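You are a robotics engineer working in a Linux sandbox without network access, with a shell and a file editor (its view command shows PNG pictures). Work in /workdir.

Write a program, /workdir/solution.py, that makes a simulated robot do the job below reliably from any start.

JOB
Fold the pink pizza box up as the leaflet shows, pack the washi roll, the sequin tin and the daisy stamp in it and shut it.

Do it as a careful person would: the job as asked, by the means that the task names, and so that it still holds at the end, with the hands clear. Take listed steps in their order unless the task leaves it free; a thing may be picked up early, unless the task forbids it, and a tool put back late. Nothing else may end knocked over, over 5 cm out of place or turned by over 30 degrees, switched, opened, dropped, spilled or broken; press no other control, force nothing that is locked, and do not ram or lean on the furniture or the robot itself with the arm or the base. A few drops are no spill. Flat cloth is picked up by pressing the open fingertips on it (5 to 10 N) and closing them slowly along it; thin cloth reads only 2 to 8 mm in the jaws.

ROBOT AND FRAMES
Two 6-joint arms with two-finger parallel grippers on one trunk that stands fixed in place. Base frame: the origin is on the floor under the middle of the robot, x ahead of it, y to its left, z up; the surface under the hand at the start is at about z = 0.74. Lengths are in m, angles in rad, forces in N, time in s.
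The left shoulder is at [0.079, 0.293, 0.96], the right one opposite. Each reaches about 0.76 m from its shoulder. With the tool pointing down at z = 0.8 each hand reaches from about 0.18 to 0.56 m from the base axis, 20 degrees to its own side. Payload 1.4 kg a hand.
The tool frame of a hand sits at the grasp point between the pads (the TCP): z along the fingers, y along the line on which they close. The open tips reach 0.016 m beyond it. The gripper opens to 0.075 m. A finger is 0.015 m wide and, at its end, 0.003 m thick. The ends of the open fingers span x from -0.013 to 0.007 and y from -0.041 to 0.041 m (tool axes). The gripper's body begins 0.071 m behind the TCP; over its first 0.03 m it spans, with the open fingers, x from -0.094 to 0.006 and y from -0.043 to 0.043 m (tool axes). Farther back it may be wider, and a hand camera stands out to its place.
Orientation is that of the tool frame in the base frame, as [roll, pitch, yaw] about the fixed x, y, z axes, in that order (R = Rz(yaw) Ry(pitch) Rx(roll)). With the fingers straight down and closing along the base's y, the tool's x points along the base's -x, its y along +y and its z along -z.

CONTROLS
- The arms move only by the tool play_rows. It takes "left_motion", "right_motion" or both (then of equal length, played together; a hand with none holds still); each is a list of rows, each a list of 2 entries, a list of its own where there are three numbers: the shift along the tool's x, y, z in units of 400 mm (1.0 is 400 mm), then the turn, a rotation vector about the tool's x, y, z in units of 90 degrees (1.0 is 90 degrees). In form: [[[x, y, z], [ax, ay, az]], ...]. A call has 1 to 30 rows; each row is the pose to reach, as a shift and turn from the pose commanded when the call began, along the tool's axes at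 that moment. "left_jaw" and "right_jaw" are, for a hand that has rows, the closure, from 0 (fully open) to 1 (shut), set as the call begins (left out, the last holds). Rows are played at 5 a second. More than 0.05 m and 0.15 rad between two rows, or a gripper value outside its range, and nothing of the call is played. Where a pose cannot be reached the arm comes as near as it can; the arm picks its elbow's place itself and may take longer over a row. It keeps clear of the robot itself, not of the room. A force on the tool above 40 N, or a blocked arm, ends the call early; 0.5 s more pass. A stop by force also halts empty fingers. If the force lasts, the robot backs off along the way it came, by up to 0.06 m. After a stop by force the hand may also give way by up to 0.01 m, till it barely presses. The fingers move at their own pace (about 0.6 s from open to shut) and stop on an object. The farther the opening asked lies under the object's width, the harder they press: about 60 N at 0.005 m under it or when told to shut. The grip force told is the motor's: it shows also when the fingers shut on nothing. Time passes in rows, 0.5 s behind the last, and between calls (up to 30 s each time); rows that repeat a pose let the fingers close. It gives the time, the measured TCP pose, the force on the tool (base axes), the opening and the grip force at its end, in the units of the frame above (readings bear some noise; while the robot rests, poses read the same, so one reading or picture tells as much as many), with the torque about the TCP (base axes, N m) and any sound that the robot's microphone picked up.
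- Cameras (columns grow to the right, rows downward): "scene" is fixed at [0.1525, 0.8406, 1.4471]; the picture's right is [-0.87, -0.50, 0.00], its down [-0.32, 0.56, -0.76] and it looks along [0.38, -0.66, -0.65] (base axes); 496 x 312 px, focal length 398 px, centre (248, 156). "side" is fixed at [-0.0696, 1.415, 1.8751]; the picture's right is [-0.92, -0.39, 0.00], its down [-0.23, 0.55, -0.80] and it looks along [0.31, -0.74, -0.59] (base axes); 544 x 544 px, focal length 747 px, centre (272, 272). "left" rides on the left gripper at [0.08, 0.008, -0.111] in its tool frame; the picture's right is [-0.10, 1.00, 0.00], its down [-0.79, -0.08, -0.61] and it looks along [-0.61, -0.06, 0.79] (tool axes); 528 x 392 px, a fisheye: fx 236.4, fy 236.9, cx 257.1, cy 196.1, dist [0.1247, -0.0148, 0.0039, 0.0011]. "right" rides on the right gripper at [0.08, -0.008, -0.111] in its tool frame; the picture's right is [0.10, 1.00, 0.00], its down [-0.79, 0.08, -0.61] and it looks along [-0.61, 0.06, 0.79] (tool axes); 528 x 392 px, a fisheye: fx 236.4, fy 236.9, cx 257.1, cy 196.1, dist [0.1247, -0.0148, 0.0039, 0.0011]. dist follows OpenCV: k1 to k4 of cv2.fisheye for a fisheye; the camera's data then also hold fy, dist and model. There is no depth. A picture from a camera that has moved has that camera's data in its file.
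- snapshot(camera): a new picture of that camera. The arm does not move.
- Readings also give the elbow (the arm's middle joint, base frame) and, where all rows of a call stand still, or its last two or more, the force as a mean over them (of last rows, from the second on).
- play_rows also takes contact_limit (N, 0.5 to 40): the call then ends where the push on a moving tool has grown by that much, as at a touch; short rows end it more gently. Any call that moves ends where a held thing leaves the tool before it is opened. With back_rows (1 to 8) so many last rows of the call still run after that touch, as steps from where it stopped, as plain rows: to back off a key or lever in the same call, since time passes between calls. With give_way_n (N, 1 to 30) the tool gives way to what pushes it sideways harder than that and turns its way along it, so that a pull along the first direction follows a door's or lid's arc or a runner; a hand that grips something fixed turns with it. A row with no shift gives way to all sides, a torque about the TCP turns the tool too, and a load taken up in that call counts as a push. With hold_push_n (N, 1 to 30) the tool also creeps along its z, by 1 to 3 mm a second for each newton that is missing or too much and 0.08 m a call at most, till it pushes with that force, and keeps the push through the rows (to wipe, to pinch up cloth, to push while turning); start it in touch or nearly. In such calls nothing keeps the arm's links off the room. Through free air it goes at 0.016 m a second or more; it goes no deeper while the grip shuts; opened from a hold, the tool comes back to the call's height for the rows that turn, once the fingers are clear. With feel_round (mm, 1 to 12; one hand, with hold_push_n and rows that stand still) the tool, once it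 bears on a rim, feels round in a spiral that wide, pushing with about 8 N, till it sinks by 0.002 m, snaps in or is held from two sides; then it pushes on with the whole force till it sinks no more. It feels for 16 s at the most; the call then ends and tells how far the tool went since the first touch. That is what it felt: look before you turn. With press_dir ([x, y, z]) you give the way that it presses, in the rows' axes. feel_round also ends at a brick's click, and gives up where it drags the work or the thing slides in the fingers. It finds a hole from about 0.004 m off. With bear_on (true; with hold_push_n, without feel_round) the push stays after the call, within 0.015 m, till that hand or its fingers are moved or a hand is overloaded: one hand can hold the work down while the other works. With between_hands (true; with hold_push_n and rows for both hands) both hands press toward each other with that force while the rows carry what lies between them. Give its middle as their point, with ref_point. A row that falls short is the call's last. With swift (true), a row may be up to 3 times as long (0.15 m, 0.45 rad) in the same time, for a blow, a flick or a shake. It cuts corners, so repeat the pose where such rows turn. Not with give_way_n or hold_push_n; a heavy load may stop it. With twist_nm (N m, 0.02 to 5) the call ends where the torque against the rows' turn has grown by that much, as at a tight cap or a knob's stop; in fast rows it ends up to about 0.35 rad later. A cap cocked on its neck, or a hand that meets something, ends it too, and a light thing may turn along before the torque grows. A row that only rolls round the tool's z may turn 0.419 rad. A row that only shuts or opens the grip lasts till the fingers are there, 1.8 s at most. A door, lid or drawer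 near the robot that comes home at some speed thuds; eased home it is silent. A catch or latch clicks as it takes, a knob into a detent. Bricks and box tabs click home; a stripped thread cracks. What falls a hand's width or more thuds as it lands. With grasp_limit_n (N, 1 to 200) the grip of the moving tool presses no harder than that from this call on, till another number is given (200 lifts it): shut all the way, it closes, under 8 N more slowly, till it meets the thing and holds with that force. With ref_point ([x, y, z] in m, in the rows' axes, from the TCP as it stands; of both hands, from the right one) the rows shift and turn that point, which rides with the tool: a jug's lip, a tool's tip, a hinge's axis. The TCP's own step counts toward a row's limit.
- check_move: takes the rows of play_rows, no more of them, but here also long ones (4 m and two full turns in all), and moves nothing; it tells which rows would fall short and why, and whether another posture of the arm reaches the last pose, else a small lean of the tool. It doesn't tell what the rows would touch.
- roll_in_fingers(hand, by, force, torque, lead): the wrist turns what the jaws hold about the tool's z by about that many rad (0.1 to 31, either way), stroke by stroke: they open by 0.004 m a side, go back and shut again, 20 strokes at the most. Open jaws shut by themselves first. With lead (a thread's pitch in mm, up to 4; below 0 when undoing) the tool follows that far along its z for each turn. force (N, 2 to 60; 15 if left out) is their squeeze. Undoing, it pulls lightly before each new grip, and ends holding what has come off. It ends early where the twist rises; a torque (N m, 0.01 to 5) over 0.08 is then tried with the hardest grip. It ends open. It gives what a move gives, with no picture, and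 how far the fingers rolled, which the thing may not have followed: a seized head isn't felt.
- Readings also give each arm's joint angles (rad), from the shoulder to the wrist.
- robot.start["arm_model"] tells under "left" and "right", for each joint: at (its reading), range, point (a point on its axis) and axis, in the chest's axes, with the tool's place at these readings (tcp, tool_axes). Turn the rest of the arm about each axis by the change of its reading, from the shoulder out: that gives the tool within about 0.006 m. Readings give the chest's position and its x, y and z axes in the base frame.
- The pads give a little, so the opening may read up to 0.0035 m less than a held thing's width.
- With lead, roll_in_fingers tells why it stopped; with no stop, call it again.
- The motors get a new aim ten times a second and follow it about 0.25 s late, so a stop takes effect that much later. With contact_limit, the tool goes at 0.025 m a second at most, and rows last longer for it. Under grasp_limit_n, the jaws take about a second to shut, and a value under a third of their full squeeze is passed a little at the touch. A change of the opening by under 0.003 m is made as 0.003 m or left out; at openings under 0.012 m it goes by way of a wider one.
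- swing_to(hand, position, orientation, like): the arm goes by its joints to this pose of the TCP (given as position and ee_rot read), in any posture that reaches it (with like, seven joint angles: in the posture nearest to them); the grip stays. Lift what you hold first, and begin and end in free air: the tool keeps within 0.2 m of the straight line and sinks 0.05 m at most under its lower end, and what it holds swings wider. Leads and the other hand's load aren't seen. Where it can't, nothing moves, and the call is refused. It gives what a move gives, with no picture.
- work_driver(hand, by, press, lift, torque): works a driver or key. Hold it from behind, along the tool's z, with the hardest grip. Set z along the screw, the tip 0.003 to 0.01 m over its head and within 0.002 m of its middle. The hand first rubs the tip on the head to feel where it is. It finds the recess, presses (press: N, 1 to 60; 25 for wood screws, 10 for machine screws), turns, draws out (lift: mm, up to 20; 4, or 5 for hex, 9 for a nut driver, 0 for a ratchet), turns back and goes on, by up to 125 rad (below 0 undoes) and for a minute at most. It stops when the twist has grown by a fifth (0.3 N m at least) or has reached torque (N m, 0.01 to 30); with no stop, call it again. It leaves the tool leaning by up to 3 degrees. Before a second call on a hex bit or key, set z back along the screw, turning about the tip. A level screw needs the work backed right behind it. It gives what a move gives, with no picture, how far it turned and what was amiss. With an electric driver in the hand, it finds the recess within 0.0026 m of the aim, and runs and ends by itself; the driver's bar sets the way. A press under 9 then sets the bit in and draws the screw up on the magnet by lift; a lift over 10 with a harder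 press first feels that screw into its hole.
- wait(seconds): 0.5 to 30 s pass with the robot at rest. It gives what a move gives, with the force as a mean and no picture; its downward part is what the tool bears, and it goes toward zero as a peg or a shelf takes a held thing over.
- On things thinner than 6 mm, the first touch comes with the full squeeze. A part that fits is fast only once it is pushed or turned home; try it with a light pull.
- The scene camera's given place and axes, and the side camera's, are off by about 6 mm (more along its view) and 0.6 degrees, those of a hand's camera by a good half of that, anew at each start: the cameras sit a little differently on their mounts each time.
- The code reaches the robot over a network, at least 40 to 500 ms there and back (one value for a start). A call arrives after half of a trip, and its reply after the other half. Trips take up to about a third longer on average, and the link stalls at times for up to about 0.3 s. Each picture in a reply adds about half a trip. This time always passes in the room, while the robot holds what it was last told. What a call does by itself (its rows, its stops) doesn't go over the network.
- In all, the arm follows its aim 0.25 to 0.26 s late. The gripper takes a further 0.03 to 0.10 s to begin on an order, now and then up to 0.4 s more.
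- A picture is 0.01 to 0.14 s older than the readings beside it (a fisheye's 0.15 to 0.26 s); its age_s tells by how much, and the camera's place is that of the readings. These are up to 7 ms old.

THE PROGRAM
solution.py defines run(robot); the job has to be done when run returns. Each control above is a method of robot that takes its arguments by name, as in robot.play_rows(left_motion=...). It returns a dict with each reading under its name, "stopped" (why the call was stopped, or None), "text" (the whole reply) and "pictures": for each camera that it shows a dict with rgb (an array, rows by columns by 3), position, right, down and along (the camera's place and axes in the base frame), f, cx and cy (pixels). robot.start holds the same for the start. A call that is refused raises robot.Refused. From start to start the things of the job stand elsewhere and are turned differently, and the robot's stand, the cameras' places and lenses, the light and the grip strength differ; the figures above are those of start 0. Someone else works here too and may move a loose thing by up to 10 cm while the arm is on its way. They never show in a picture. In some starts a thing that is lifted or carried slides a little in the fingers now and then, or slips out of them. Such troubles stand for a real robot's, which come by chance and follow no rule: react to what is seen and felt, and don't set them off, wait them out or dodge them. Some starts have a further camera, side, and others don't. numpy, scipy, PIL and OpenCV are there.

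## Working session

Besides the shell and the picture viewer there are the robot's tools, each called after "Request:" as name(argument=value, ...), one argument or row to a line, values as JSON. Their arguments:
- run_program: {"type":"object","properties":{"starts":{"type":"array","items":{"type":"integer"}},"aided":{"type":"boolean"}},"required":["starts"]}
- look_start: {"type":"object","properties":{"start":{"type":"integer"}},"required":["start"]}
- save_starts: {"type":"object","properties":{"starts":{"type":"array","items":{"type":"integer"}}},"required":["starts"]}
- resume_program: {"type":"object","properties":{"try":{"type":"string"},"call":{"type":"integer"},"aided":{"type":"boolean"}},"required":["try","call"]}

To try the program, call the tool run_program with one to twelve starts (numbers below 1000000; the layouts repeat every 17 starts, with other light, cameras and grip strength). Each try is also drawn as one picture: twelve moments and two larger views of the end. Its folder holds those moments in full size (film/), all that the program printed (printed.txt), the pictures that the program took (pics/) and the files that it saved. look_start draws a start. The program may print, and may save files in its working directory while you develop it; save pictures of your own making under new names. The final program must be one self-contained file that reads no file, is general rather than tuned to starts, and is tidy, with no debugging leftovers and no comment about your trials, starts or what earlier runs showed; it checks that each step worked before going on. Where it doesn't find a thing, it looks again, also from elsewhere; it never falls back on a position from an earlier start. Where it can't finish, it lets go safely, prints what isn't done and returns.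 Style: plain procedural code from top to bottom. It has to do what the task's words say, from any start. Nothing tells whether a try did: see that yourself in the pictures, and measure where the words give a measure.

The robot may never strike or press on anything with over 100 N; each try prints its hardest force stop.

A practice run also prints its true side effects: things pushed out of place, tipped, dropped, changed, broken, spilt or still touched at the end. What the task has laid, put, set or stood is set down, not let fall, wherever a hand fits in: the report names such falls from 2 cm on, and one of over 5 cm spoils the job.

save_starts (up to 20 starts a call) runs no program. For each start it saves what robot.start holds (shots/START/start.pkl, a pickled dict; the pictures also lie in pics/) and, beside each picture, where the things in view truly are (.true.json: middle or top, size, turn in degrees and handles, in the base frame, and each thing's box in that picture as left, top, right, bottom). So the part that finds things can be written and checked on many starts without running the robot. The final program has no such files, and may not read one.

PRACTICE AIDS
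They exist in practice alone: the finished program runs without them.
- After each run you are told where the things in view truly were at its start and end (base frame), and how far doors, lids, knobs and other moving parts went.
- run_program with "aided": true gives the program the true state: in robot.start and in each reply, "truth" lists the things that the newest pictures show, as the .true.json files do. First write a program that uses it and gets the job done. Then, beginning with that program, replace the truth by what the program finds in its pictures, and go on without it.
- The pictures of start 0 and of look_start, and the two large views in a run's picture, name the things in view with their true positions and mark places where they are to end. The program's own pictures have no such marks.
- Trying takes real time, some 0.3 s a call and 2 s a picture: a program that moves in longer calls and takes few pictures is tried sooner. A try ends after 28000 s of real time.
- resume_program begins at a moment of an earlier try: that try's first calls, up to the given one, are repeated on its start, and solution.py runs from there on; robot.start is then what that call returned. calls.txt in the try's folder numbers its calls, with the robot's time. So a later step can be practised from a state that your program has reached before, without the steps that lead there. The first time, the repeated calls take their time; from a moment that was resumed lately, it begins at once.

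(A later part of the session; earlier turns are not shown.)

```bash
cd /workdir; cat src/40_box.py src/50_see.py src/60_hand.py src/62_look.py
```

```text
# ---------------------------------------------------------------- the box
# Panels of the flat blank in mm: parent, a point of the crease, the crease's axis, the outline.

BOARD = 0.0028


def both_sides(name, parent, pivot, axis, outline):
    mirrored = [(-x, y) for x, y in outline[::-1]]
    parents = [side + " " + parent if parent == "side" else parent for side in ("right", "left")]
    return {"right " + name: (parents[0], pivot, axis, outline),
            "left " + name: (parents[1], (-pivot[0], pivot[1]), (axis[0], -axis[1]), mirrored)}


def symmetric(half):
    return half + [(-x, y) for x, y in half[::-1]]


PANELS = {
    "floor": ("table", (0, -70.6), (1, 0), symmetric([(76.5, -69.2), (76.5, 69.2)])),
    **both_sides("side", "floor", (76.5, 0), (0, -1), [(76.5, -65.8), (124.8, -65.8), (124.8, 65.8), (76.5, 65.8)]),
    **both_sides("front ear", "side", (0, -65.8), (-1, 0),
                 [(79.5, -65.8), (79.5, -124.5), (113, -124.5), (123, -105.5), (123, -65.8)]),
    **both_sides("back ear", "side", (0, 65.8), (1, 0),
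                 [(79.5, 65.8), (123, 65.8), (123, 101), (113, 120.5), (79.5, 120.5)]),
    "front wall": ("floor", (0, -69.2), (-1, 0), symmetric([(77.7, -117.1), (77.7, -69.2)])),
    "wall top": ("front wall", (0, -117.1), (-1, 0), symmetric([(74.4, -123.8), (74.4, -117.1)])),
    "inner wall": ("wall top", (0, -123.8), (-1, 0), symmetric([(72, -169.3), (74.4, -123.8)])),
    "back wall": ("floor", (0, 69.2), (1, 0), symmetric([(76.5, 69.2), (76.5, 117)])),
    "lid": ("back wall", (0, 117), (1, 0), symmetric([(72.3, 117), (72.3, 245.8)])),
    **both_sides("wing", "lid", (71.7, 0), (0, -1),
                 [(72.3, 123), (84, 129.5), (94, 139.5), (104, 152.5), (112.5, 168), (112.5, 222.5), (72.3, 238)]),
    "flap": ("lid", (0, 245.8), (1, 0), symmetric([(68.5, 245.8), (56.5, 284.5)]))}
OUTLINES = {name: np.array([(x, y, 0) for x, y in panel[3]]) * MM for name, panel in PANELS.items()}


def panel_poses(angles):
    """For crease angles (rad, by name): where each panel's flat outline stands in the box's frame."""
    poses = {}
    for name, (parent, pivot, axis, _) in PANELS.items():
        at, rot = np.array([*pivot, 0]) * MM, turn((*axis, 0), angles[name])
        poses[name] = poses.get(parent, pose((0, 0, BOARD / 2))) @ pose(at - rot @ at, rot)
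    return poses


def placed_panels(x):
    frame = box_pose(x)
    return {name: frame @ m for name, m in panel_poses(dict(zip(HINGES, x[HINGE_SLOTS]))).items()}


def edge_samples():
    """Points along the panels' outlines: panel, place, direction along the edge."""
    samples = []
    for number, outline in enumerate(OUTLINES.values()):
        for a, b in zip(outline, np.roll(outline, -1, 0)):
            length = np.linalg.norm(b - a)
            count = int((length - 0.004) / 0.004)
            for s in np.linspace(0.002, length - 0.002, count + 2)[1:-1] if length > 0.009 else ():
                samples.append((number, a + (b - a) * s / length, (b - a) / length))
    return [np.array(column) for column in zip(*samples)]


EDGE_PANEL, EDGE_POINT, EDGE_ALONG = edge_samples()


def first_hit(panels, origin, directions):
    """For rays from one point: distance to the nearest panel (inf for none) and that panel's number."""
    nearest, which = np.full(len(directions), np.inf), np.full(len(directions), -1)
    for number, (name, outline) in enumerate(OUTLINES.items()):
        back = inverse(panels[name])
        start, ways = apply(back, origin), directions @ back[:3, :3].T
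        sides = np.roll(outline, -1, 0) - outline
        outward = np.c_[sides[:, 1], -sides[:, 0]] / np.linalg.norm(sides, axis=1)[:, None]
        for face in (-BOARD / 2, 0, BOARD / 2):
            far = (face - start[2]) / (ways[:, 2] + 1e-12)
            spots = start[:2] + far[:, None] * ways[:, :2]
            inside = (spots @ outward.T - (outline[:, :2] * outward).sum(1) < 0).all(1) & (far > 0) & (far < nearest)
            nearest[inside], which[inside] = far[inside], number
    return nearest, which
# ---------------------------------------------------------------- seeing

OPEN_TIPS = np.array([[0.006, -0.0386, 0], [0.006, 0.0386, 0]])


def project(picture, points):
    """Pixels of points given in the camera's frame."""
    x, y, z = np.moveaxis(points, -1, 0)
    if picture.get("model") == "fisheye":
        off = np.hypot(x, y) + 1e-12
        scale = fisheye_radius(picture, np.arctan2(off, z)) / off
    else:
        scale = 1 / np.maximum(z, 1e-6)
    return np.stack([picture["cx"] + picture["f"] * x * scale,
                     picture["cy"] + picture.get("fy", picture["f"]) * y * scale], -1)


def fisheye_radius(picture, angle):
    return angle * np.polyval([*picture["dist"][::-1], 1], angle ** 2)


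def rays(picture, pixels):
    """Directions, in the camera's frame, through pixels."""
    x = (pixels[..., 0] - picture["cx"]) / picture["f"]
    y = (pixels[..., 1] - picture["cy"]) / picture.get("fy", picture["f"])
    off = np.hypot(x, y) + 1e-12
    if picture.get("model") == "fisheye":
        angles = np.linspace(0, 1.6, 800)
        angle = np.interp(off, fisheye_radius(picture, angles), angles)
    else:
        angle = np.arctan(off)
    return np.stack([x / off * np.sin(angle), y / off * np.sin(angle), np.cos(angle)], -1)


def take(rig, camera):
    """A picture, with what is needed to tell where it was taken from."""
    shot = SimpleNamespace(camera=camera, picture=rig.robot.snapshot(camera=camera)["pictures"][camera])
    if camera in HANDS:
        shot.arm = read_joints(rig, camera), rig.heading[camera], rig.push[camera]
        shot.mount = rig.mount[camera]
    shot.rgb = shot.picture["rgb"].astype(np.float32) + 2
    shot.pink = np.log(shot.rgb[..., 2] / shot.rgb[..., 1])
    shot.red = np.log(shot.rgb[..., 0] / shot.rgb[..., 1])
    shot.bright = np.log(shot.rgb.mean(-1))
    magenta = gaussian_filter(shot.pink + shot.red, 1)
    card, wood = (magenta > 0.2) & (shot.pink < 0.2), (magenta < -0.04) & (shot.pink < -0.18)
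    shot.votes = (shot.bright > 3.8) * (1.0 * card - wood)
    return shot


def camera_pose(x, shot):
    if shot.camera in HANDS:
        return true_tip(x, shot.camera, *shot.arm) @ shot.mount @ nudge(x[SLOT[shot.camera, "mount"]])
    return given_camera(shot.picture) @ nudge(x[SLOT[shot.camera]])


def camera_slots(shot):
    if shot.camera in HANDS:
        return np.concatenate([SLOT[shot.camera, name] for name in ARM_ERRORS])
    return SLOT[shot.camera]


def sample(image, pixels):
    return map_coordinates(image, [pixels[..., 1], pixels[..., 0]], order=1, cval=np.nan)


def slopes(function, x, slots):
    """A function's value and its derivatives by some of the unknowns."""
    value = function(x)
    matrix = np.zeros((len(value), len(x)))
    for slot in slots:
        moved = x.copy()
        moved[slot] += 1e-6
        matrix[:, slot] = (function(moved) - value) / 1e-6
    return value, matrix


def kalman(x, cov, matrix, misses, weights):
    """Update with misses = measured - predicted, each weighed by one over its variance."""
    information = (matrix * weights[:, None]).T @ matrix
    cov = np.linalg.solve(np.eye(len(x)) + cov @ information, cov)
    cov = (cov + cov.T) / 2
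    return x + cov @ matrix.T @ (weights * misses), cov


def find_fingertip(shot, near):
    """The pixel of the dark point of a finger, or None."""
    u, v = np.round(near).astype(int) - (18, 16)
    window = cv2.resize(np.exp(shot.bright[v:v + 40, u:u + 36]), None, fx=4, fy=4, interpolation=cv2.INTER_CUBIC)
    dark, light = np.percentile(window[-40:], 10), np.median(window[:60])
    if light < 1.8 * dark:
        return None
    _, labels, stats, _ = cv2.connectedComponentsWithStats((window < (dark + light) / 2).astype(np.uint8))
    rows, columns = np.nonzero(labels == 1 + stats[1:, cv2.CC_STAT_AREA].argmax())
    top = rows < rows.min() + 8
    if rows.min() == 0 or np.ptp(columns[top]) > 32:
        return None
    return np.array([u + (columns[top].mean() + 0.5) / 4 - 0.5, v + rows.min() / 4 - 0.5])


def fit_fingertips(rig, shot):
    """Learn from the open fingers how the hand's camera sits. True if both tips were seen."""
    slot = SLOT[shot.camera, "mount"]

    def pixels(x):
        return project(shot.picture, apply(inverse(shot.mount @ nudge(x[slot])), OPEN_TIPS)).ravel()

    expected, matrix = slopes(pixels, rig.x, slot)
    found = [find_fingertip(shot, near) for near in expected.reshape(2, 2)]
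    if any(tip is None for tip in found):
        return False
    rig.x, rig.cov = kalman(rig.x, rig.cov, matrix, np.ravel(found) - expected, np.full(4, 0.5 ** -2))
    return True


def edge_places(x, points, which):
    stack = np.array(list(placed_panels(x).values()))[which]
    return np.einsum("nij,nj->ni", stack[:, :3, :3], points) + stack[:, :3, 3]


def silhouette(x, shot):
    """The edge samples on the box's outline in a picture: panel, point, pixel, outward normal, free width."""
    camera, panels = camera_pose(x, shot), placed_panels(x)
    back = inverse(camera)
    rots = np.array(list(panels.values()))[EDGE_PANEL, :3, :3]
    places = edge_places(x, EDGE_POINT, EDGE_PANEL)
    along = np.einsum("nij,nj->ni", rots, EDGE_ALONG)
    across = np.cross(along, places - camera[:3, 3])
    across /= np.linalg.norm(across, axis=1)[:, None]
    across *= np.sign((across * np.cross(along, rots[:, :, 2])).sum(1))[:, None]
    points = EDGE_POINT + np.outer(np.sign((across * rots[:, :, 2]).sum(1)), Z) * BOARD / 2
    places = edge_places(x, points, EDGE_PANEL)
    pixels = project(shot.picture, apply(back, places))
    ahead = project(shot.picture, apply(back, places + along * 1e-4)) - pixels
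    normals = np.c_[ahead[:, 1], -ahead[:, 0]] / (np.linalg.norm(ahead, axis=1)[:, None] + 1e-12)
    normals *= np.sign((normals * (project(shot.picture, apply(back, places + across * 1e-4)) - pixels)).sum(1))[:, None]
    height, width = shot.pink.shape
    keep = (pixels > 3).all(1) & (pixels < (width - 4, height - 4)).all(1) & (apply(back, places)[:, 2] > 0.02)
    for offset in (0.7, 2.5, 5):
        ways = rays(shot.picture, pixels + offset * normals) @ camera[:3, :3].T
        keep &= first_hit(panels, camera[:3, 3], ways)[1] < 0
    return EDGE_PANEL[keep], points[keep], pixels[keep], normals[keep]


def find_edges(shot, pixels, normals, reach):
    """How far along each normal the pink ends (nan where it doesn't)."""
    steps = np.arange(-reach.max() - 3, reach.max() + 3.1, 0.5)
    line = pixels[:, None] + steps[:, None] * normals[:, None]
    sideways = np.c_[normals[:, 1], -normals[:, 0]][:, None]
    pink, red, bright = (sum(sample(image, line + k * sideways) for k in (-1.5, 0, 1.5)) / 3
                         for image in (shot.pink, shot.red, shot.bright))
    fall = (pink[:, :-4] - pink[:, 4:])[:, 4:-4]
    steps = steps[6:-6]
    plausible = ((bright[:, 12:] > bright[:, :-12] - 0.7) & (bright[:, :-12] > bright[:, 12:] - 1.3)
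                 & (red[:, :-12] > red[:, 12:] - 0.03) & (np.abs(steps) <= reach[:, None]))
    score = np.nan_to_num(np.where(plausible, fall, 0)) * (1 - 0.3 * (steps / reach[:, None]) ** 2)
    rows, best = np.arange(len(pixels)), np.clip(score.argmax(1), 1, len(steps) - 2)
    a, b, c = fall[rows, best - 1], fall[rows, best], fall[rows, best + 1]
    peak = (score[rows, best] > 0.08) & (b >= a) & (b >= c)
    return np.where(peak, steps[best] + 0.25 * (a - c) / (a - 2 * b + c - 1e-9), np.nan)


def fit_box(rig, shot):
    """Update the filter from the box's outline in a picture. Gives the share of the outline in view that fitted."""
    slots = np.concatenate([camera_slots(shot), SLOT["box"], HINGE_SLOTS])
    x, cov = rig.x, rig.cov
    for widest in (36, 24, 14, 8, 5, 3, 3):
        which, points, pixels, normals = silhouette(x, shot)
        if len(pixels) < 10:
            return 0.0

        def outward(state):
            seen = apply(inverse(camera_pose(state, shot)), edge_places(state, points, which))
            return (project(shot.picture, seen) * normals).sum(1)

        _, matrix = slopes(outward, x, slots)
        reach = np.clip(3 * np.sqrt(np.einsum("ni,ij,nj->n", matrix, rig.cov, matrix)), 3, widest)
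        offsets = find_edges(shot, pixels, normals, reach)
        found = np.isfinite(offsets)
        misses = np.nan_to_num(offsets) + matrix @ (x - rig.x)
        left = np.nan_to_num(offsets)
        for scale in (0.5, 0.3, 0.2):
            weights = found / (1 + (left / np.maximum(scale * reach, 0.7)) ** 2) ** 2 / (0.6 + reach / 8) ** 2
            x, cov = kalman(rig.x, rig.cov, matrix, misses, weights)
            left = misses - matrix @ (x - rig.x)
    fitted, in_view = found & (np.abs(left) < 1.2), np.abs(sample(shot.votes, pixels - 2.5 * normals)) > 0.5
    share = fitted.sum() / max((fitted | in_view).sum(), 0.5 * len(fitted), 60)
    if share > 0.3:
        rig.x, rig.cov = x, cov
    return share
# ---------------------------------------------------------------- placing a hand

def hand_pose(hand, at, pointing, closing):
    """Fingertips at a place, pointing one way and closing along another; the wrist the easier way round."""
    z = unit(pointing)
    y = unit(closing - (closing @ z) * z)
    choices = [pose(at, np.array([np.cross(s * y, z), s * y, z]).T) for s in (1, -1)]
    return max(choices, key=lambda tip: joint_room(hand, tip))


def easy_pose(hand, at, tilt=None, roll=0.0):
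    """Fingertips at a place, tilted away from the shoulder (by default as reach asks) and rolled about the fingers."""
    out = np.asarray(at) - arm_base(hand)
    if tilt is None:
        tilt = np.interp(np.hypot(out[0], out[1]), [0.25, 0.42, 0.55, 0.64], [0, 12, 27, 42])
    return pose(at, turn(Z, np.arctan2(out[1], out[0])) @ turn(Y, -tilt * DEG) @ turn(Z, roll * DEG) @ DOWN)


def pressing_pose(hand, spot):
    """Shut fingers standing on a spot with their lower corner."""
    return easy_pose(hand, spot) @ pose((-0.006, 0, 0))


def parked(hand):
    return easy_pose(hand, (0.3, 0.45 if hand == "left" else -0.2, 0.93), 0)


HAND_BALLS = np.array([[-8, 0, -15, 18], [-25, 0, -45, 32], [-25, 20, -85, 40], [-25, -20, -85, 40], [-70, 20, -85, 38],
                       [-70, -20, -85, 38], [-44, 0, -135, 32], [-44, 0, -185, 36], [25, 0, -142, 20],
                       [55, 0, -142, 20], [86, 0, -138, 22]]) * MM


def arm_balls(hand, tip):
    """Middles and radii of balls that cover a hand and its forearm."""
    places, rots, _ = links(hand, joints_for(hand, tip))
    arm = [places[4] + rots[3][:, 0] * 0.06] + list(np.linspace(places[2], places[3], 6))
    return np.vstack([apply(tip, HAND_BALLS[:, :3]), arm]), np.r_[HAND_BALLS[:, 3], np.full(len(arm), 0.045)]


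def arm_gap(left, right):
    """The free distance between the two arms, given as balls."""
    return (np.linalg.norm(left[0][:, None] - right[0], axis=2) - left[1][:, None] - right[1]).min()


def hand_gap(tip, points, gap=0.0):
    """The least free distance between the fingers, with the body behind them, and some points."""
    x, y, z = apply(inverse(tip), points).T
    wedge = np.max([z, x - 0.006, (z - x - 0.006) * 0.7, np.abs(y) - np.minimum(gap / 2 + 0.002 - 0.42 * z, 0.048 + gap / 4),
                    -0.1 - x, -0.11 - z], axis=0)
    balls = HAND_BALLS[6:]
    return min(wedge.min(), (np.linalg.norm(np.c_[x, y, z][:, None] - balls[:, :3], axis=2) - balls[:, 3]).min())
# ---------------------------------------------------------------- looking

CELL = 0.004
GOOD_FIT = 0.5


def face_points(x):
    """Points spread evenly over all panels, in the box's frame."""
    panels = panel_poses(dict(zip(HINGES, x[HINGE_SLOTS])))
    grid = np.mgrid[-120:121:12, -163:281:12, :1].reshape(3, -1).T * MM
    points = []
    for name, outline in OUTLINES.items():
        contour = outline[:, :2].astype(np.float32)
        points += [apply(panels[name], p) for p in grid if cv2.pointPolygonTest(contour, tuple(p[:2]), False) >= 0]
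    return np.array(points)


def box_votes(x, shot, places):
    """For places in the room: 1 where the picture shows pink there, -1 where it shows wood, else 0."""
    seen = apply(inverse(camera_pose(x, shot)), places)
    return np.nan_to_num(sample(shot.votes, project(shot.picture, seen))) * (seen[..., 2] > 0.02)


def search_box(rig, shots, reach, swing):
    """Try all places within a reach and a turn of the believed one, and take the one that is most pink."""
    here, points = rig.x[SLOT["box"]].copy(), face_points(rig.x)
    half, margin = int(reach / CELL), int(0.33 / CELL)
    steps = np.arange(-half - margin, half + margin + 1) * CELL
    grid = np.stack(np.meshgrid(here[0] + steps, here[1] + steps, [TABLE], indexing="ij"), -1)[:, :, 0]
    levels = np.round(points[:, 2] / 0.008).astype(int)
    maps = {level: sum(box_votes(rig.x, shot, grid + Z * level * 0.008) for shot in shots).astype(np.float32)
            for level in set(levels)}
    best = (-np.inf, here)
    for yaw in here[2] + np.arange(-swing, swing + 1e-6, 2.5 * DEG):
        cells = np.round(points @ turn(Z, yaw).T / CELL).astype(int) + margin
        total = sum(maps[level][i:i + 2 * half + 1, j:j + 2 * half + 1] for level, (i, j, _) in zip(levels, cells))
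        i, j = np.unravel_index(total.argmax(), total.shape)
        if total[i, j] > best[0]:
            best = (total[i, j], [here[0] + (i - half) * CELL, here[1] + (j - half) * CELL, yaw])
    if best[0] > 0.2 * len(points):
        forget(rig, "box", [0.008, 0.008, 0.05], best[1])


def covered(x, shots):
    """The pink pixels less the wooden ones that the box would cover in the pictures."""
    places, total = edge_places(x, EDGE_POINT, EDGE_PANEL), 0
    for shot in shots:
        pixels = np.clip(project(shot.picture, apply(inverse(camera_pose(x, shot)), places)), -2000, 2000)
        mask = np.zeros(shot.votes.shape, np.uint8)
        for number in range(len(PANELS)):
            cv2.fillPoly(mask, [np.round(pixels[EDGE_PANEL == number]).astype(np.int32)], 1)
        total += shot.votes[mask > 0].sum()
    return total


def search_crease(rig, shots, hinge):
    """Try a crease at all angles. True if one far from the believed angle explains the pictures better."""
    believed = crease(rig, hinge)
    best = max(range(0, 130, 4), key=lambda angle: covered(bent(rig, {hinge: angle}), shots) - 5 * abs(angle - believed))
    if abs(best - believed) > 8:
        forget(rig, hinge, 4 * DEG, best * DEG)
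    return abs(best - believed) > 8


def fit_all(rig, shots, creases):
    """Fit the box in pictures, with some creases in doubt. Nothing is learnt unless it fits well."""
    before = rig.x.copy(), rig.cov.copy()
    share = max([fit_box(rig, shot) for shot in shots])
    if any([search_crease(rig, shots, hinge) for hinge in creases]):
        share = max([fit_box(rig, shot) for shot in shots])
    if share < GOOD_FIT:
        rig.x, rig.cov = before
    return share >= GOOD_FIT


def look(rig, *cameras, creases=(), moved=0.004):
    """Find the box in new pictures: where it is believed to be or, failing that, round about."""
    loosen(rig, "box", np.array([1, 1, 6]) * moved)
    for hinge in creases:
        loosen(rig, hinge, 4 * DEG)
    shots = [take(rig, camera) for camera in cameras]
    if moved < 0.02 and fit_all(rig, shots, creases):
        return
    shots += [take(rig, camera) for camera in rig.fixed_cameras if camera not in cameras]
    search_box(rig, shots, 0.14, 0.8)
    if not fit_all(rig, shots, creases):
        raise Trouble("the box wasn't where it was looked for")


def look_from(rig, height=0.14, creases=(), moved=0.004, **places):
    """Open the hands, take them to some places and find the box with their cameras."""
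    travel(rig, height, {hand: 0 for hand in places}, **{hand: easy_pose(hand, at) for hand, at in places.items()})
    look(rig, *places, creases=creases, moved=moved)


def find_box(rig, creases=()):
    """Search the whole table for the box, with the hands out of the way and then from other places."""
    for left, right in (((0.3, 0.45, 0.95), (0.3, -0.2, 0.95)), ((0.3, 0.3, 1.02), (0.3, -0.05, 1.02))):
        travel(rig, 0.21, {"left": 0, "right": 0}, left=easy_pose("left", left, 0), right=easy_pose("right", right, 0))
        shots = [take(rig, camera) for camera in (*rig.fixed_cameras, *HANDS)]
        rig.x[SLOT["box"]] = 0.42, 0.18, 0
        search_box(rig, shots, 0.3, np.pi)
        if fit_all(rig, shots, creases):
            return True
    raise Trouble("the box is nowhere to be seen")


def learn_arms(rig):
    """Show each hand's camera the box from several postures, which tells that arm's errors."""
    for hand in ("right", "left"):
        for tilt, roll, height in ((20, 0, 0.16), (30, -60, 0.10), (35, 50, 0.08), (25, 0, 0.07)):
            middle = box_pose(rig.x)[:3, 3]
            out = middle - arm_base(hand)
            spot = middle - unit(out * [1, 1, 0]) * max(0.06, np.hypot(out[0], out[1]) - 0.52)
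            spot[0] = max(spot[0], 0.3)
            travel(rig, 0.07, **{hand: easy_pose(hand, spot + Z * height, tilt, roll)})
            if height > 0.15:
                fit_fingertips(rig, take(rig, hand))
            look(rig, hand, moved=0)
        travel(rig, **{hand: parked(hand)})
    return True
```

```bash
cd /workdir; cat src/65_drag.py src/70_fold.py src/75_goods.py
```

```text
# ---------------------------------------------------------------- sliding the flat blank about

TRAY_LINE, LEAFLET_LINE, EDGE_LINE = 0.075, 0.64, 0.30
DRAG_PUSH = 5.0
DRAG_SPOTS = np.array([(0, y, 2.8) for y in (-140, -95, -45, 0, 45, 93, 140, 185, 225)]
                      + [(x, y, 2.8) for x in (-95, 95) for y in (-45, 0, 45)]) * MM


def frame_at(place):
    return pose((place[0], place[1], TABLE), turn(Z, place[2]))


def slide_path(rig, way):
    """Places (x, y, yaw) along a way: first away from the tray and the leaflet, then round, then in."""
    here = rig.x[SLOT["box"]].copy()
    corners = apply(inverse(box_pose(rig.x)), edge_places(rig.x, EDGE_POINT, EDGE_PANEL))
    marks = [here]
    for place in np.linspace(here, here + way, int(abs(way[2]) / 0.1) + 2):
        spread = apply(frame_at(place), corners)
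        marks.append(place + [min(LEAFLET_LINE - spread[:, 0].max(), 0), max(TRAY_LINE - spread[:, 1].min(), 0), 0])
    places = [here]
    for place in np.vstack([np.linspace(a, b, 50) for a, b in zip(marks, marks[1:])]):
        if np.linalg.norm((place - places[-1]) * [1, 1, 0.15]) > 0.008:
            places.append(place)
    return places[1:19]


def pick_spots(rig, places):
    """The spots for the two hands that take the box farthest along the places, and how far that is."""
    frames = [box_pose(rig.x)] + [frame_at(place) for place in places]
    balls = {hand: [] for hand in HANDS}
    for hand in HANDS:
        for spot in DRAG_SPOTS:
            balls[hand].append([])
            for frame in frames:
                at = apply(frame, spot)
                tip = pressing_pose(hand, at)
                if at[0] < EDGE_LINE or joint_room(hand, tip) < 0.1:
                    break
                balls[hand][-1].append(arm_balls(hand, tip))
    best = (0, 0, None, None)
    for left, left_balls in zip(DRAG_SPOTS, balls["left"]):
        for right, right_balls in zip(DRAG_SPOTS, balls["right"]):
            gaps = [arm_gap(a, b) for a, b in zip(left_balls, right_balls)]
            count = np.argmax(np.array(gaps + [0]) < 0.035) - 1
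            apart = np.linalg.norm(left - right)
            if apart > 0.11 and (count, -abs(apart - 0.2)) > best[:2]:
                best = (count, -abs(apart - 0.2), left, right)
    if best[0] < 1:
        raise Trouble("the box lies where the two hands can't slide it")
    return {"left": best[2], "right": best[3]}, best[0]


def slide_once(rig, way):
    """Press on the blank with both hands and slide it along a way as far as they can go. It lags behind them."""
    places = slide_path(rig, way + np.clip(0.5 * way, (-0.03, -0.03, -0.2), (0.03, 0.03, 0.2)))
    chosen, count = pick_spots(rig, places)
    frames = [box_pose(rig.x)] + [frame_at(place) for place in places[:count]]
    down = {hand: pressing_pose(hand, apply(frames[0], spot)) for hand, spot in chosen.items()}
    travel(rig, jaws={"left": 1, "right": 1}, **{hand: shifted(tip, 0.015 * Z) for hand, tip in down.items()})
    follow(rig, {hand: between(rig.aim[hand], tip, 0.004) for hand, tip in down.items()})
    bear(rig, left=-DRAG_PUSH * Z, right=-DRAG_PUSH * Z)
    paths, pushes = {}, {}
    for hand, spot in chosen.items():
        track = np.array([apply(frame, spot) for frame in frames])
        moves = np.diff(track, axis=0)
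        paths[hand] = [pressing_pose(hand, at) for at in track[1:]]
        pushes[hand] = DRAG_PUSH * (0.6 * moves / (np.linalg.norm(moves, axis=1)[:, None] + 0.001) - Z)
    follow(rig, paths, pushes)
    bear(rig, left=-DRAG_PUSH * Z, right=-DRAG_PUSH * Z)
    bear(rig, left=NO_PUSH, right=NO_PUSH)
    follow(rig, {hand: between(rig.aim[hand], raised(hand, rig.aim[hand], 0.11), 0.012) for hand in HANDS},
           jaws={"left": 0, "right": 0})
    rig.x[SLOT["box"]] += 0.7 * (places[count - 1] - rig.x[SLOT["box"]])
    look(rig, "left", "right", moved=0.03)


def slide_to(rig, place):
    for _ in range(12):
        way = way_to(rig, place)
        if np.hypot(way[0], way[1]) < 0.018 and abs(way[2]) < 7 * DEG:
            return
        slide_once(rig, way)
    raise Trouble("the blank doesn't follow the fingers")
# ---------------------------------------------------------------- working on panels

JAW_SPAN = 0.075
SET_SHARE = 0.59


def jaw_for(gap):
    return 1 - gap / JAW_SPAN


def states(a, b, step=4 * DEG):
    """The box's states on the way from a (left out) to b."""
    change = np.abs(b - a)
    count = int(max(change[HINGE_SLOTS].max() / step, (change[SLOT["box"]] / (0.01, 0.01, 0.06)).max())) + 1
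    return np.linspace(a, b, count + 1)[1:]


def grip_on(panel, at, pointing, side, depth=0.0):
    """A hand's pose on a panel, in the flat blank's frame (mm); side tells which way round the hand is."""
    z = unit([*pointing, 0])
    axes = np.array([np.cross(side * Z, z), side * Z, z]).T
    return SimpleNamespace(panel=panel, pose=pose(np.array([*at, depth]) * MM, axes))


def gripping(x, grip):
    return placed_panels(x)[grip.panel] @ grip.pose


def backed(tip, distance):
    return tip @ pose((0, 0, -distance))


def bend(rig, grips, angles, place=None, push=None):
    """With hands that pinch its panels, take the box to new crease angles and perhaps to another place."""
    way = states(rig.x, bent(rig, angles, place))
    pushes = None if push is None else {hand: push for hand in grips}
    follow(rig, {hand: [gripping(x, grip) for x in way] for hand, grip in grips.items()}, pushes, rest=2)
    rig.x[SLOT["box"]], rig.x[HINGE_SLOTS] = way[-1][SLOT["box"]], way[-1][HINGE_SLOTS]


def set_jaw(rig, hand, gap, rows=5, force=200):
    follow(rig, {hand: [rig.aim[hand]]}, jaws={hand: jaw_for(gap)}, rest=rows, grasp_limit_n=force)


def shut_on_card(rig, hand):
    set_jaw(rig, hand, 0)
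    if rig.reply[hand + "_finger_gap"] < 0.0008:
        raise Trouble("the card wasn't between the fingers")


def pinch(rig, hand, grip, height=0.09):
    """Come down on a panel's edge and shut the fingers on it."""
    tip = gripping(rig.x, grip)
    travel(rig, height, jaws={hand: jaw_for(0.04)}, **{hand: backed(tip, 0.04)})
    go(rig, hand, tip, step=0.006)
    shut_on_card(rig, hand)


def let_go(rig, hand, back=0.04):
    bear(rig, **{hand: NO_PUSH})
    set_jaw(rig, hand, 0.03, 3)
    go(rig, hand, reachable(hand, backed(rig.aim[hand], back)), step=0.01)


def hold_down(rig, hand, spot, force):
    """Press shut fingers on a spot (mm, in the box's frame)."""
    tip = pressing_pose(hand, on_box(rig, *spot, 2.8))
    travel(rig, jaws={hand: 1}, **{hand: shifted(tip, 0.015 * Z)})
    go(rig, hand, tip, step=0.004)
    bear(rig, **{hand: -force * Z})


def lift_off(rig, hand, height=0.09):
    bear(rig, **{hand: NO_PUSH})
    go(rig, hand, raised(hand, rig.aim[hand], height), step=0.012)


def shovel(hand, at, inward, lean, gap=0.0):
    """The hand leaning back from a level direction, with its lower fingertip at a place."""
    pointing = inward * np.sin(lean * DEG) - Z * np.cos(lean * DEG)
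    upward = inward * np.cos(lean * DEG) + Z * np.sin(lean * DEG)
    return hand_pose(hand, at + upward * gap / 2, pointing, upward)


def felt(rig, hand, point, height):
    """Learn from a touch that a point of the hand is at a known height."""
    arm = read_joints(rig, hand), rig.heading[hand], rig.push[hand]
    slots = np.concatenate([SLOT[hand, name] for name in ARM_ERRORS])
    expected, matrix = slopes(lambda x: apply(true_tip(x, hand, *arm), point)[2:], rig.x, slots)
    loosen(rig, (hand, "drift"), [0, 0, 0.003, 0, 0, 0])
    rig.x, rig.cov = kalman(rig.x, rig.cov, matrix, height - expected, np.array([0.0005 ** -2]))


def get_under(rig, hand, edge, inward):
    """Raise a flat edge by friction with one corner of a fingertip, and swing the other corner under it."""
    gap = 0.03
    plain = shovel(hand, edge, inward, 20, gap)[:3, :3]
    along = np.cross(Z, inward)
    corner = np.array([-0.006, -np.sign(plain[:, 1] @ inward) * gap / 2, 0])
    side = np.sign(plain[:, 0] @ along)

    def placed(ahead, up, roll, yaw, lean=0):
        rot = turn(along, -lean * DEG) @ turn(Z, side * yaw * DEG) @ turn(inward, -side * roll * DEG) @ plain
        return pose(edge + (ahead * inward + up * Z) * MM - rot @ corner, rot)

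    travel(rig, jaws={hand: jaw_for(gap)}, **{hand: placed(-14, 14, 0, 15)})
    go(rig, hand, placed(-12, 0, 0, 15), step=0.005, push=-4 * Z, rest=2)
    felt(rig, hand, corner, TABLE + 0.001)
    go(rig, hand, placed(0, 0, 0, 15), step=0.003, push=4 * inward - 3 * Z)
    marks = np.array([[0, 0, 0, 0, 15, 0, 4, -3], [3, 0, 0, 0, 15, 0, 7.5, -2], [12, 0, 15, 20, 15, 0, 7.5, 0],
                      [20, 0, 15, 20, -20, 0, 7.5, 0], [27, 5, 15, 20, -20, 30, 3, 0], [29, 10, 15, 20, -20, 30, 2, 0]])
    rows = np.array([np.interp(np.arange(1, 30), marks[:, 0], column) for column in marks.T[1:]]).T
    follow(rig, {hand: [placed(*row[:5]) for row in rows]}, {hand: rows[:, 5:] @ [inward, Z]})


def outer_face(x, panel, spot):
    """The place of a spot (mm, in the flat blank's frame) on a panel's outer face, and the way into that face."""
    frame = placed_panels(x)[panel]
    return apply(frame, (spot[0] * MM, spot[1] * MM, -BOARD / 2)), frame[:3, 2]


def sweep(rig, hand, panel, spots, angles, inward, leans, force, gap=0.035):
    """Push a panel round with the lower fingertip on its outer face, from a first spot and lean to a last."""
    way = states(rig.x, bent(rig, angles))
    path, pushes = [], []
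    for k, (x, spot, lean) in enumerate(zip(way, np.linspace(spots[0], spots[-1], len(way)), np.linspace(*leans, len(way)))):
        at, normal = outer_face(x, panel, spot)
        path.append(shovel(hand, at, inward, lean, gap))
        pushes.append(rig.push[hand] + (force * normal - rig.push[hand]) * min((k + 1) / 3, 1))
    follow(rig, {hand: path}, {hand: pushes}, {hand: jaw_for(gap)})
    rig.x[HINGE_SLOTS] = way[-1][HINGE_SLOTS]


def reach_of(rig, hand, grip, hinge, angle):
    """How far toward an angle a hand can turn a panel in one grip."""
    reached = crease(rig, hinge)
    for x in states(rig.x, bent(rig, {hinge: angle})):
        if joint_room(hand, gripping(x, grip)) < 0.05:
            break
        reached = float(x[SLOT[hinge][0]]) / DEG
    return reached


def side_grip(hand, side, marks, slant=0):
    """A hand's grip on the middle of a side, the way round that suits some states of the box best."""
    sign = -1 if "left" in side else 1
    grips = [grip_on(side, (sign * 108, 0), (-sign, np.tan(slant * DEG)), way) for way in (1, -1)]
    return max(grips, key=lambda grip: min(joint_room(hand, gripping(x, grip)) for x in marks))


def take_by_side(rig, *places):
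    """Pinch the left side and slide the box by it through some places."""
    grip = side_grip("left", "left side", [rig.x] + [bent(rig, {}, place) for place in places])
    pinch(rig, "left", grip)
    lifted = SimpleNamespace(panel=grip.panel, pose=backed(grip.pose, 0.002))
    for place in places:
        bend(rig, {"left": lifted}, {}, place)
# ---------------------------------------------------------------- the goods
# A thing's place is (x, y, yaw). Its colour weighs the logarithms of red, green and blue.

FOOT = TABLE + 0.0035
COMPASS = np.array([(np.cos(a), np.sin(a), 0) for a in np.arange(32) * np.pi / 16])


def round_thing(width, height, colour, slot):
    return SimpleNamespace(outline=COMPASS * width / 2, normals=COMPASS, height=height, colour=colour, slot=slot, round=True)


def block(length, width, height, colour, slot):
    normals = np.repeat(COMPASS[::8], 8, 0)
    outline = (normals + np.cross(Z, normals) * np.tile(np.linspace(-0.9, 0.9, 8), 4)[:, None]) * (length / 2, width / 2, 0)
    return SimpleNamespace(outline=outline, normals=normals, height=height, colour=colour, slot=slot, round=False)


GOODS = {"washi roll": round_thing(0.044, 0.016, (-1, 1, 0), (0, 36)),
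         "sequin tin": round_thing(0.046, 0.017, (0, -1, 1), (-28, -12)),
         "daisy stamp": block(0.048, 0.032, 0.018, (0, 1, -1), (32, -12))}


def seen_at(rig, shot, image, places):
    """What an image made from a picture holds at places in the room (nan out of view)."""
    seen = apply(inverse(camera_pose(rig.x, shot)), places)
    return np.where(seen[..., 2] > 0.02, sample(image, project(shot.picture, seen)), np.nan)


def spot_thing(rig, shot, name):
    """Search a picture for a thing's top: a ring of its colour or, on the stamp, a dark print amid light wood.

    Gives the best match's score and spot. A match where the thing was last known to be counts for more."""
    thing = GOODS[name]
    grid = np.mgrid[0.1:0.74:0.002, -0.48:0.38:0.002, :1].transpose(1, 2, 3, 0)[:, :, 0] + Z * (FOOT + thing.height)
    colour, bright = (gaussian_filter(seen_at(rig, shot, image, grid), 0.8) for image in (np.log(shot.rgb) @ thing.colour, shot.bright))

    def ring(image, radius):
        shifts = np.round(COMPASS[::4, :2] * radius / 0.002).astype(int)
        return np.array([np.roll(image, shift, (0, 1))[20:-20, 20:-20] for shift in shifts])

    around = np.median(ring(colour, 0.038), 0)
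    if thing.round:
        inside = np.sort(ring(colour, 0.018), 0)
        score = np.minimum(inside[1], inside.mean(0) - around) * (ring(bright, 0.018).mean(0) > 3.3)
    else:
        def print_on(image):
            border = ring(image, 0.014)
            return np.mean([ring(image, 0.003), ring(image, 0.007)], (0, 1)) - (border[:4] + border[4:]).max(0) / 2

        wood = ring(colour, 0.012)
        even = (np.ptp(wood, 0) < 0.15) & (wood.min(0) > 0.2) & (ring(bright, 0.007).min(0) > np.nanmedian(bright) - 0.9)
        score = even * np.minimum(2.5 * print_on(colour), 1.5 * print_on(-bright)) * (1 + 4 * np.clip(wood.mean(0) - around, 0, 0.25))
    spots, score = grid[20:-20, 20:-20, :2], np.nan_to_num(score)
    if name in rig.things:
        score += 0.1 * (np.linalg.norm(spots - rig.things[name][:2], axis=2) < 0.02)
    best = np.unravel_index(score.argmax(), score.shape)
    return score[best], spots[best]


def fit_thing(rig, shot, thing, near):
    """The place near a spot at which the thing's outline lies on the sharpest change from its colour."""
    logs = gaussian_filter(np.log(shot.rgb), (0.7, 0.7, 0))
    colour, camera = logs @ thing.colour, camera_pose(rig.x, shot)[:3, 3]
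    place = np.array([*near, 0.0])
    for reach, swing, band in ((0.008, 90 * DEG, 0.003), (0.0024, 6 * DEG, 0.0015)):
        shifts = np.mgrid[-1:1:9j, -1:1:9j, :1].reshape(3, -1).T * reach + (*place[:2], FOOT)
        best = -np.inf
        for yaw in [0] if thing.round else place[2] + np.linspace(-swing, swing, 19):
            outline, normals = thing.outline @ turn(Z, yaw).T, thing.normals @ turn(Z, yaw).T
            far_side = ((camera - shifts.mean(0) - outline) * normals).sum(1) < 0
            rim = shifts[:, None] + outline + np.outer(far_side, Z) * thing.height
            change = [seen_at(rig, shot, image, rim - band * normals) - seen_at(rig, shot, image, rim + band * normals)
                      for image in (colour, logs.mean(-1))]
            score = np.nan_to_num(np.clip(change[0], -0.2, 1.5) + 0.2 * np.minimum(np.abs(change[1]), 0.4)).mean(1)
            if score.max() > best:
                best, found = score.max(), np.array([*shifts[score.argmax(), :2], yaw])
        place = found
    return place


def see_things(rig, cameras, names):
    """Note the places of things that show in new pictures, each from its best view. Gives their names."""
    shots, seen = [take(rig, camera) for camera in cameras], []
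    for name in names:
        sightings = []
        for shot in shots:
            score, near = spot_thing(rig, shot, name)
            if score > 0.2:
                sightings.append((score / (0.2 + np.linalg.norm(near - camera_pose(rig.x, shot)[:2, 3])), shot, near))
        if sightings:
            _, shot, near = max(sightings, key=lambda sighting: sighting[0])
            rig.things[name] = fit_thing(rig, shot, GOODS[name], near)
            seen.append(name)
    return seen


def look_for(rig, name):
    """Look for a thing with the left camera over the box and the right one at several places over the table."""
    for at in (0.33, -0.16, 0.96), (0.44, -0.28, 0.92), (0.42, -0.02, 0.92), (0.3, -0.33, 0.94), (0.33, 0.06, 0.89):
        travel(rig, 0.12, {"left": 0, "right": 0}, left=easy_pose("left", (0.31, 0.37, 1.0), 0), right=easy_pose("right", at, 8))
        if name in see_things(rig, HANDS, GOODS):
            return
    raise Trouble(f"the {name} is nowhere to be seen")


def top_outline(name, place):
    return GOODS[name].outline @ turn(Z, place[2]).T + (place[0], place[1], FOOT + GOODS[name].height)


def room_in_box(rig, name, place):
    """How far a thing at a place keeps from where the wings and the flap come down, and from the back."""
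    x, y, _ = apply(inverse(box_pose(rig.x)), top_outline(name, place)).T
    return min(0.069 - np.abs(x).max(), y.min() + 0.047, 0.065 - y.max())


def slanted(place, heading, tilt):
    """The fingertips on the ground at a place, tilted toward a heading, with the jaws' line level."""
    return pose((place[0], place[1], FOOT + 0.0035), turn(Z, heading) @ turn(Y, -tilt * DEG) @ DOWN)


def ease_of(tip, gap, obstacles):
    """A mark for a pose of the right hand: its room among obstacles, and a little for its joints' room."""
    joints = min(joint_room("right", shifted(tip, rise * Z)) for rise in (0, 0.08))
    if joints < 0.15 or (apply(tip, HAND_BALLS[:, :3])[:, 0] - HAND_BALLS[:, 3]).min() < 0.17:
        return -1
    return min(hand_gap(tip, obstacles, gap), 0.008) + 0.004 * min(joints, 0.4)


def obstacles_for(rig, name):
    edges = edge_places(rig.x, EDGE_POINT, EDGE_PANEL)
    others = [top_outline(other, place) for other, place in rig.things.items() if other != name]
    return np.vstack([edges[edges[:, 2] > TABLE + 0.012], *others])


def choose_grasp(rig, name):
    """The best way to take a thing from outside: the hand's pose and tilt, the thing's width and its turn in the hand."""
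    thing, place, obstacles = GOODS[name], rig.things[name], obstacles_for(rig, name)
    outward = np.arctan2(*(place[:2] - arm_base("right")[:2])[::-1])
    grasps = []
    for heading in outward + np.arange(-8, 9) * 15 * DEG if thing.round else place[2] + np.arange(4) * 90 * DEG:
        width = 2 * (thing.outline @ turn(Z, heading - place[2])[:, 1]).max()
        for tilt in (22, 28, 33, 38):
            tip = slanted(place, heading, tilt)
            mark = ease_of(tip, width + 0.016, obstacles) + 0.002 * np.cos(heading - outward) - 0.0003 * abs(tilt - 29) - 0.2 * width
            grasps.append(SimpleNamespace(mark=mark, tip=tip, tilt=tilt, width=width, turned=place[2] - heading))
    best = max(grasps, key=lambda grasp: grasp.mark)
    if best.mark < -0.015:
        raise Trouble(f"the hand can't get at the {name}")
    return best


def choose_slot(rig, name, grasp):
    """The hand's pose for setting a held thing down in the box, as near its slot as there is room."""
    thing, obstacles, yaw = GOODS[name], obstacles_for(rig, name), rig.x[SLOT["box"]][2]
    others = [top_outline(other, place) for other, place in rig.things.items() if other != name] + [np.zeros((1, 3))]
    spots = sorted(np.mgrid[-48:49:4, -32:45:4].reshape(2, -1).T, key=lambda spot: np.linalg.norm(spot - thing.slot))
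    best = (-0.03, None)
    for spot in spots:
        detour = 0.4 * np.linalg.norm(spot - thing.slot) * MM
        for heading in yaw + np.arange(-15, 121, 15) * DEG if 0.017 - detour > best[0] else ():
            place = np.array([*on_box(rig, *spot, 0)[:2], heading + grasp.turned])
            beyond = np.vstack(others)[:, None] - top_outline(name, place)
            apart = (beyond * (thing.normals @ turn(Z, place[2]).T)).sum(2).max(1).min()
            room, tip = min(apart, room_in_box(rig, name, place), 0.007), slanted(place, heading, grasp.tilt)
            if room > 0.002:
                best = max(best, (room + ease_of(tip, grasp.width + 0.008, obstacles) - detour, tip), key=lambda pair: pair[0])
    if best[1] is None:
        raise Trouble(f"there is no room for the {name} in the box")
    return best[1]


def touch_down(rig, tip):
    go(rig, "right", shifted(tip, 0.012 * Z), step=0.008)
    go(rig, "right", tip, step=0.003, rest=2)


def pick_up(rig, name):
    """Hover over a thing till a last look finds it under the hand, and take it."""
    grasp = choose_grasp(rig, name)
    for _ in range(5):
        travel(rig, 0.085, {"right": 0}, right=shifted(grasp.tip, 0.05 * Z))
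        if not see_things(rig, ["right"], [name]):
            look_for(rig, name)
        grasp = choose_grasp(rig, name)
        if len(between(rig.aim["right"], shifted(grasp.tip, 0.05 * Z), 0.02, 0.3)) == 1:
            break
    else:
        raise Trouble(f"the {name} doesn't show under the hand")
    choose_slot(rig, name, grasp)
    go(rig, "right", shifted(grasp.tip, 0.035 * Z), jaw=jaw_for(grasp.width + 0.016), step=0.008)
    touch_down(rig, grasp.tip)
    set_jaw(rig, "right", 0, 8, 15)
    if abs(rig.reply["right_finger_gap"] - grasp.width + 0.001) > 0.005:
        raise Trouble(f"the {name} wasn't squarely between the fingers")
    return grasp


def set_down(rig, name, grasp, tip):
    travel(rig, 0.085, right=shifted(tip, 0.07 * Z))
    touch_down(rig, tip)
    set_jaw(rig, "right", grasp.width + 0.008, 4)
    rig.things[name] = np.array([*tip[:2, 3], np.arctan2(tip[1, 2], tip[0, 2]) + grasp.turned])
    go(rig, "right", shifted(tip, 0.08 * Z), step=0.008)
```

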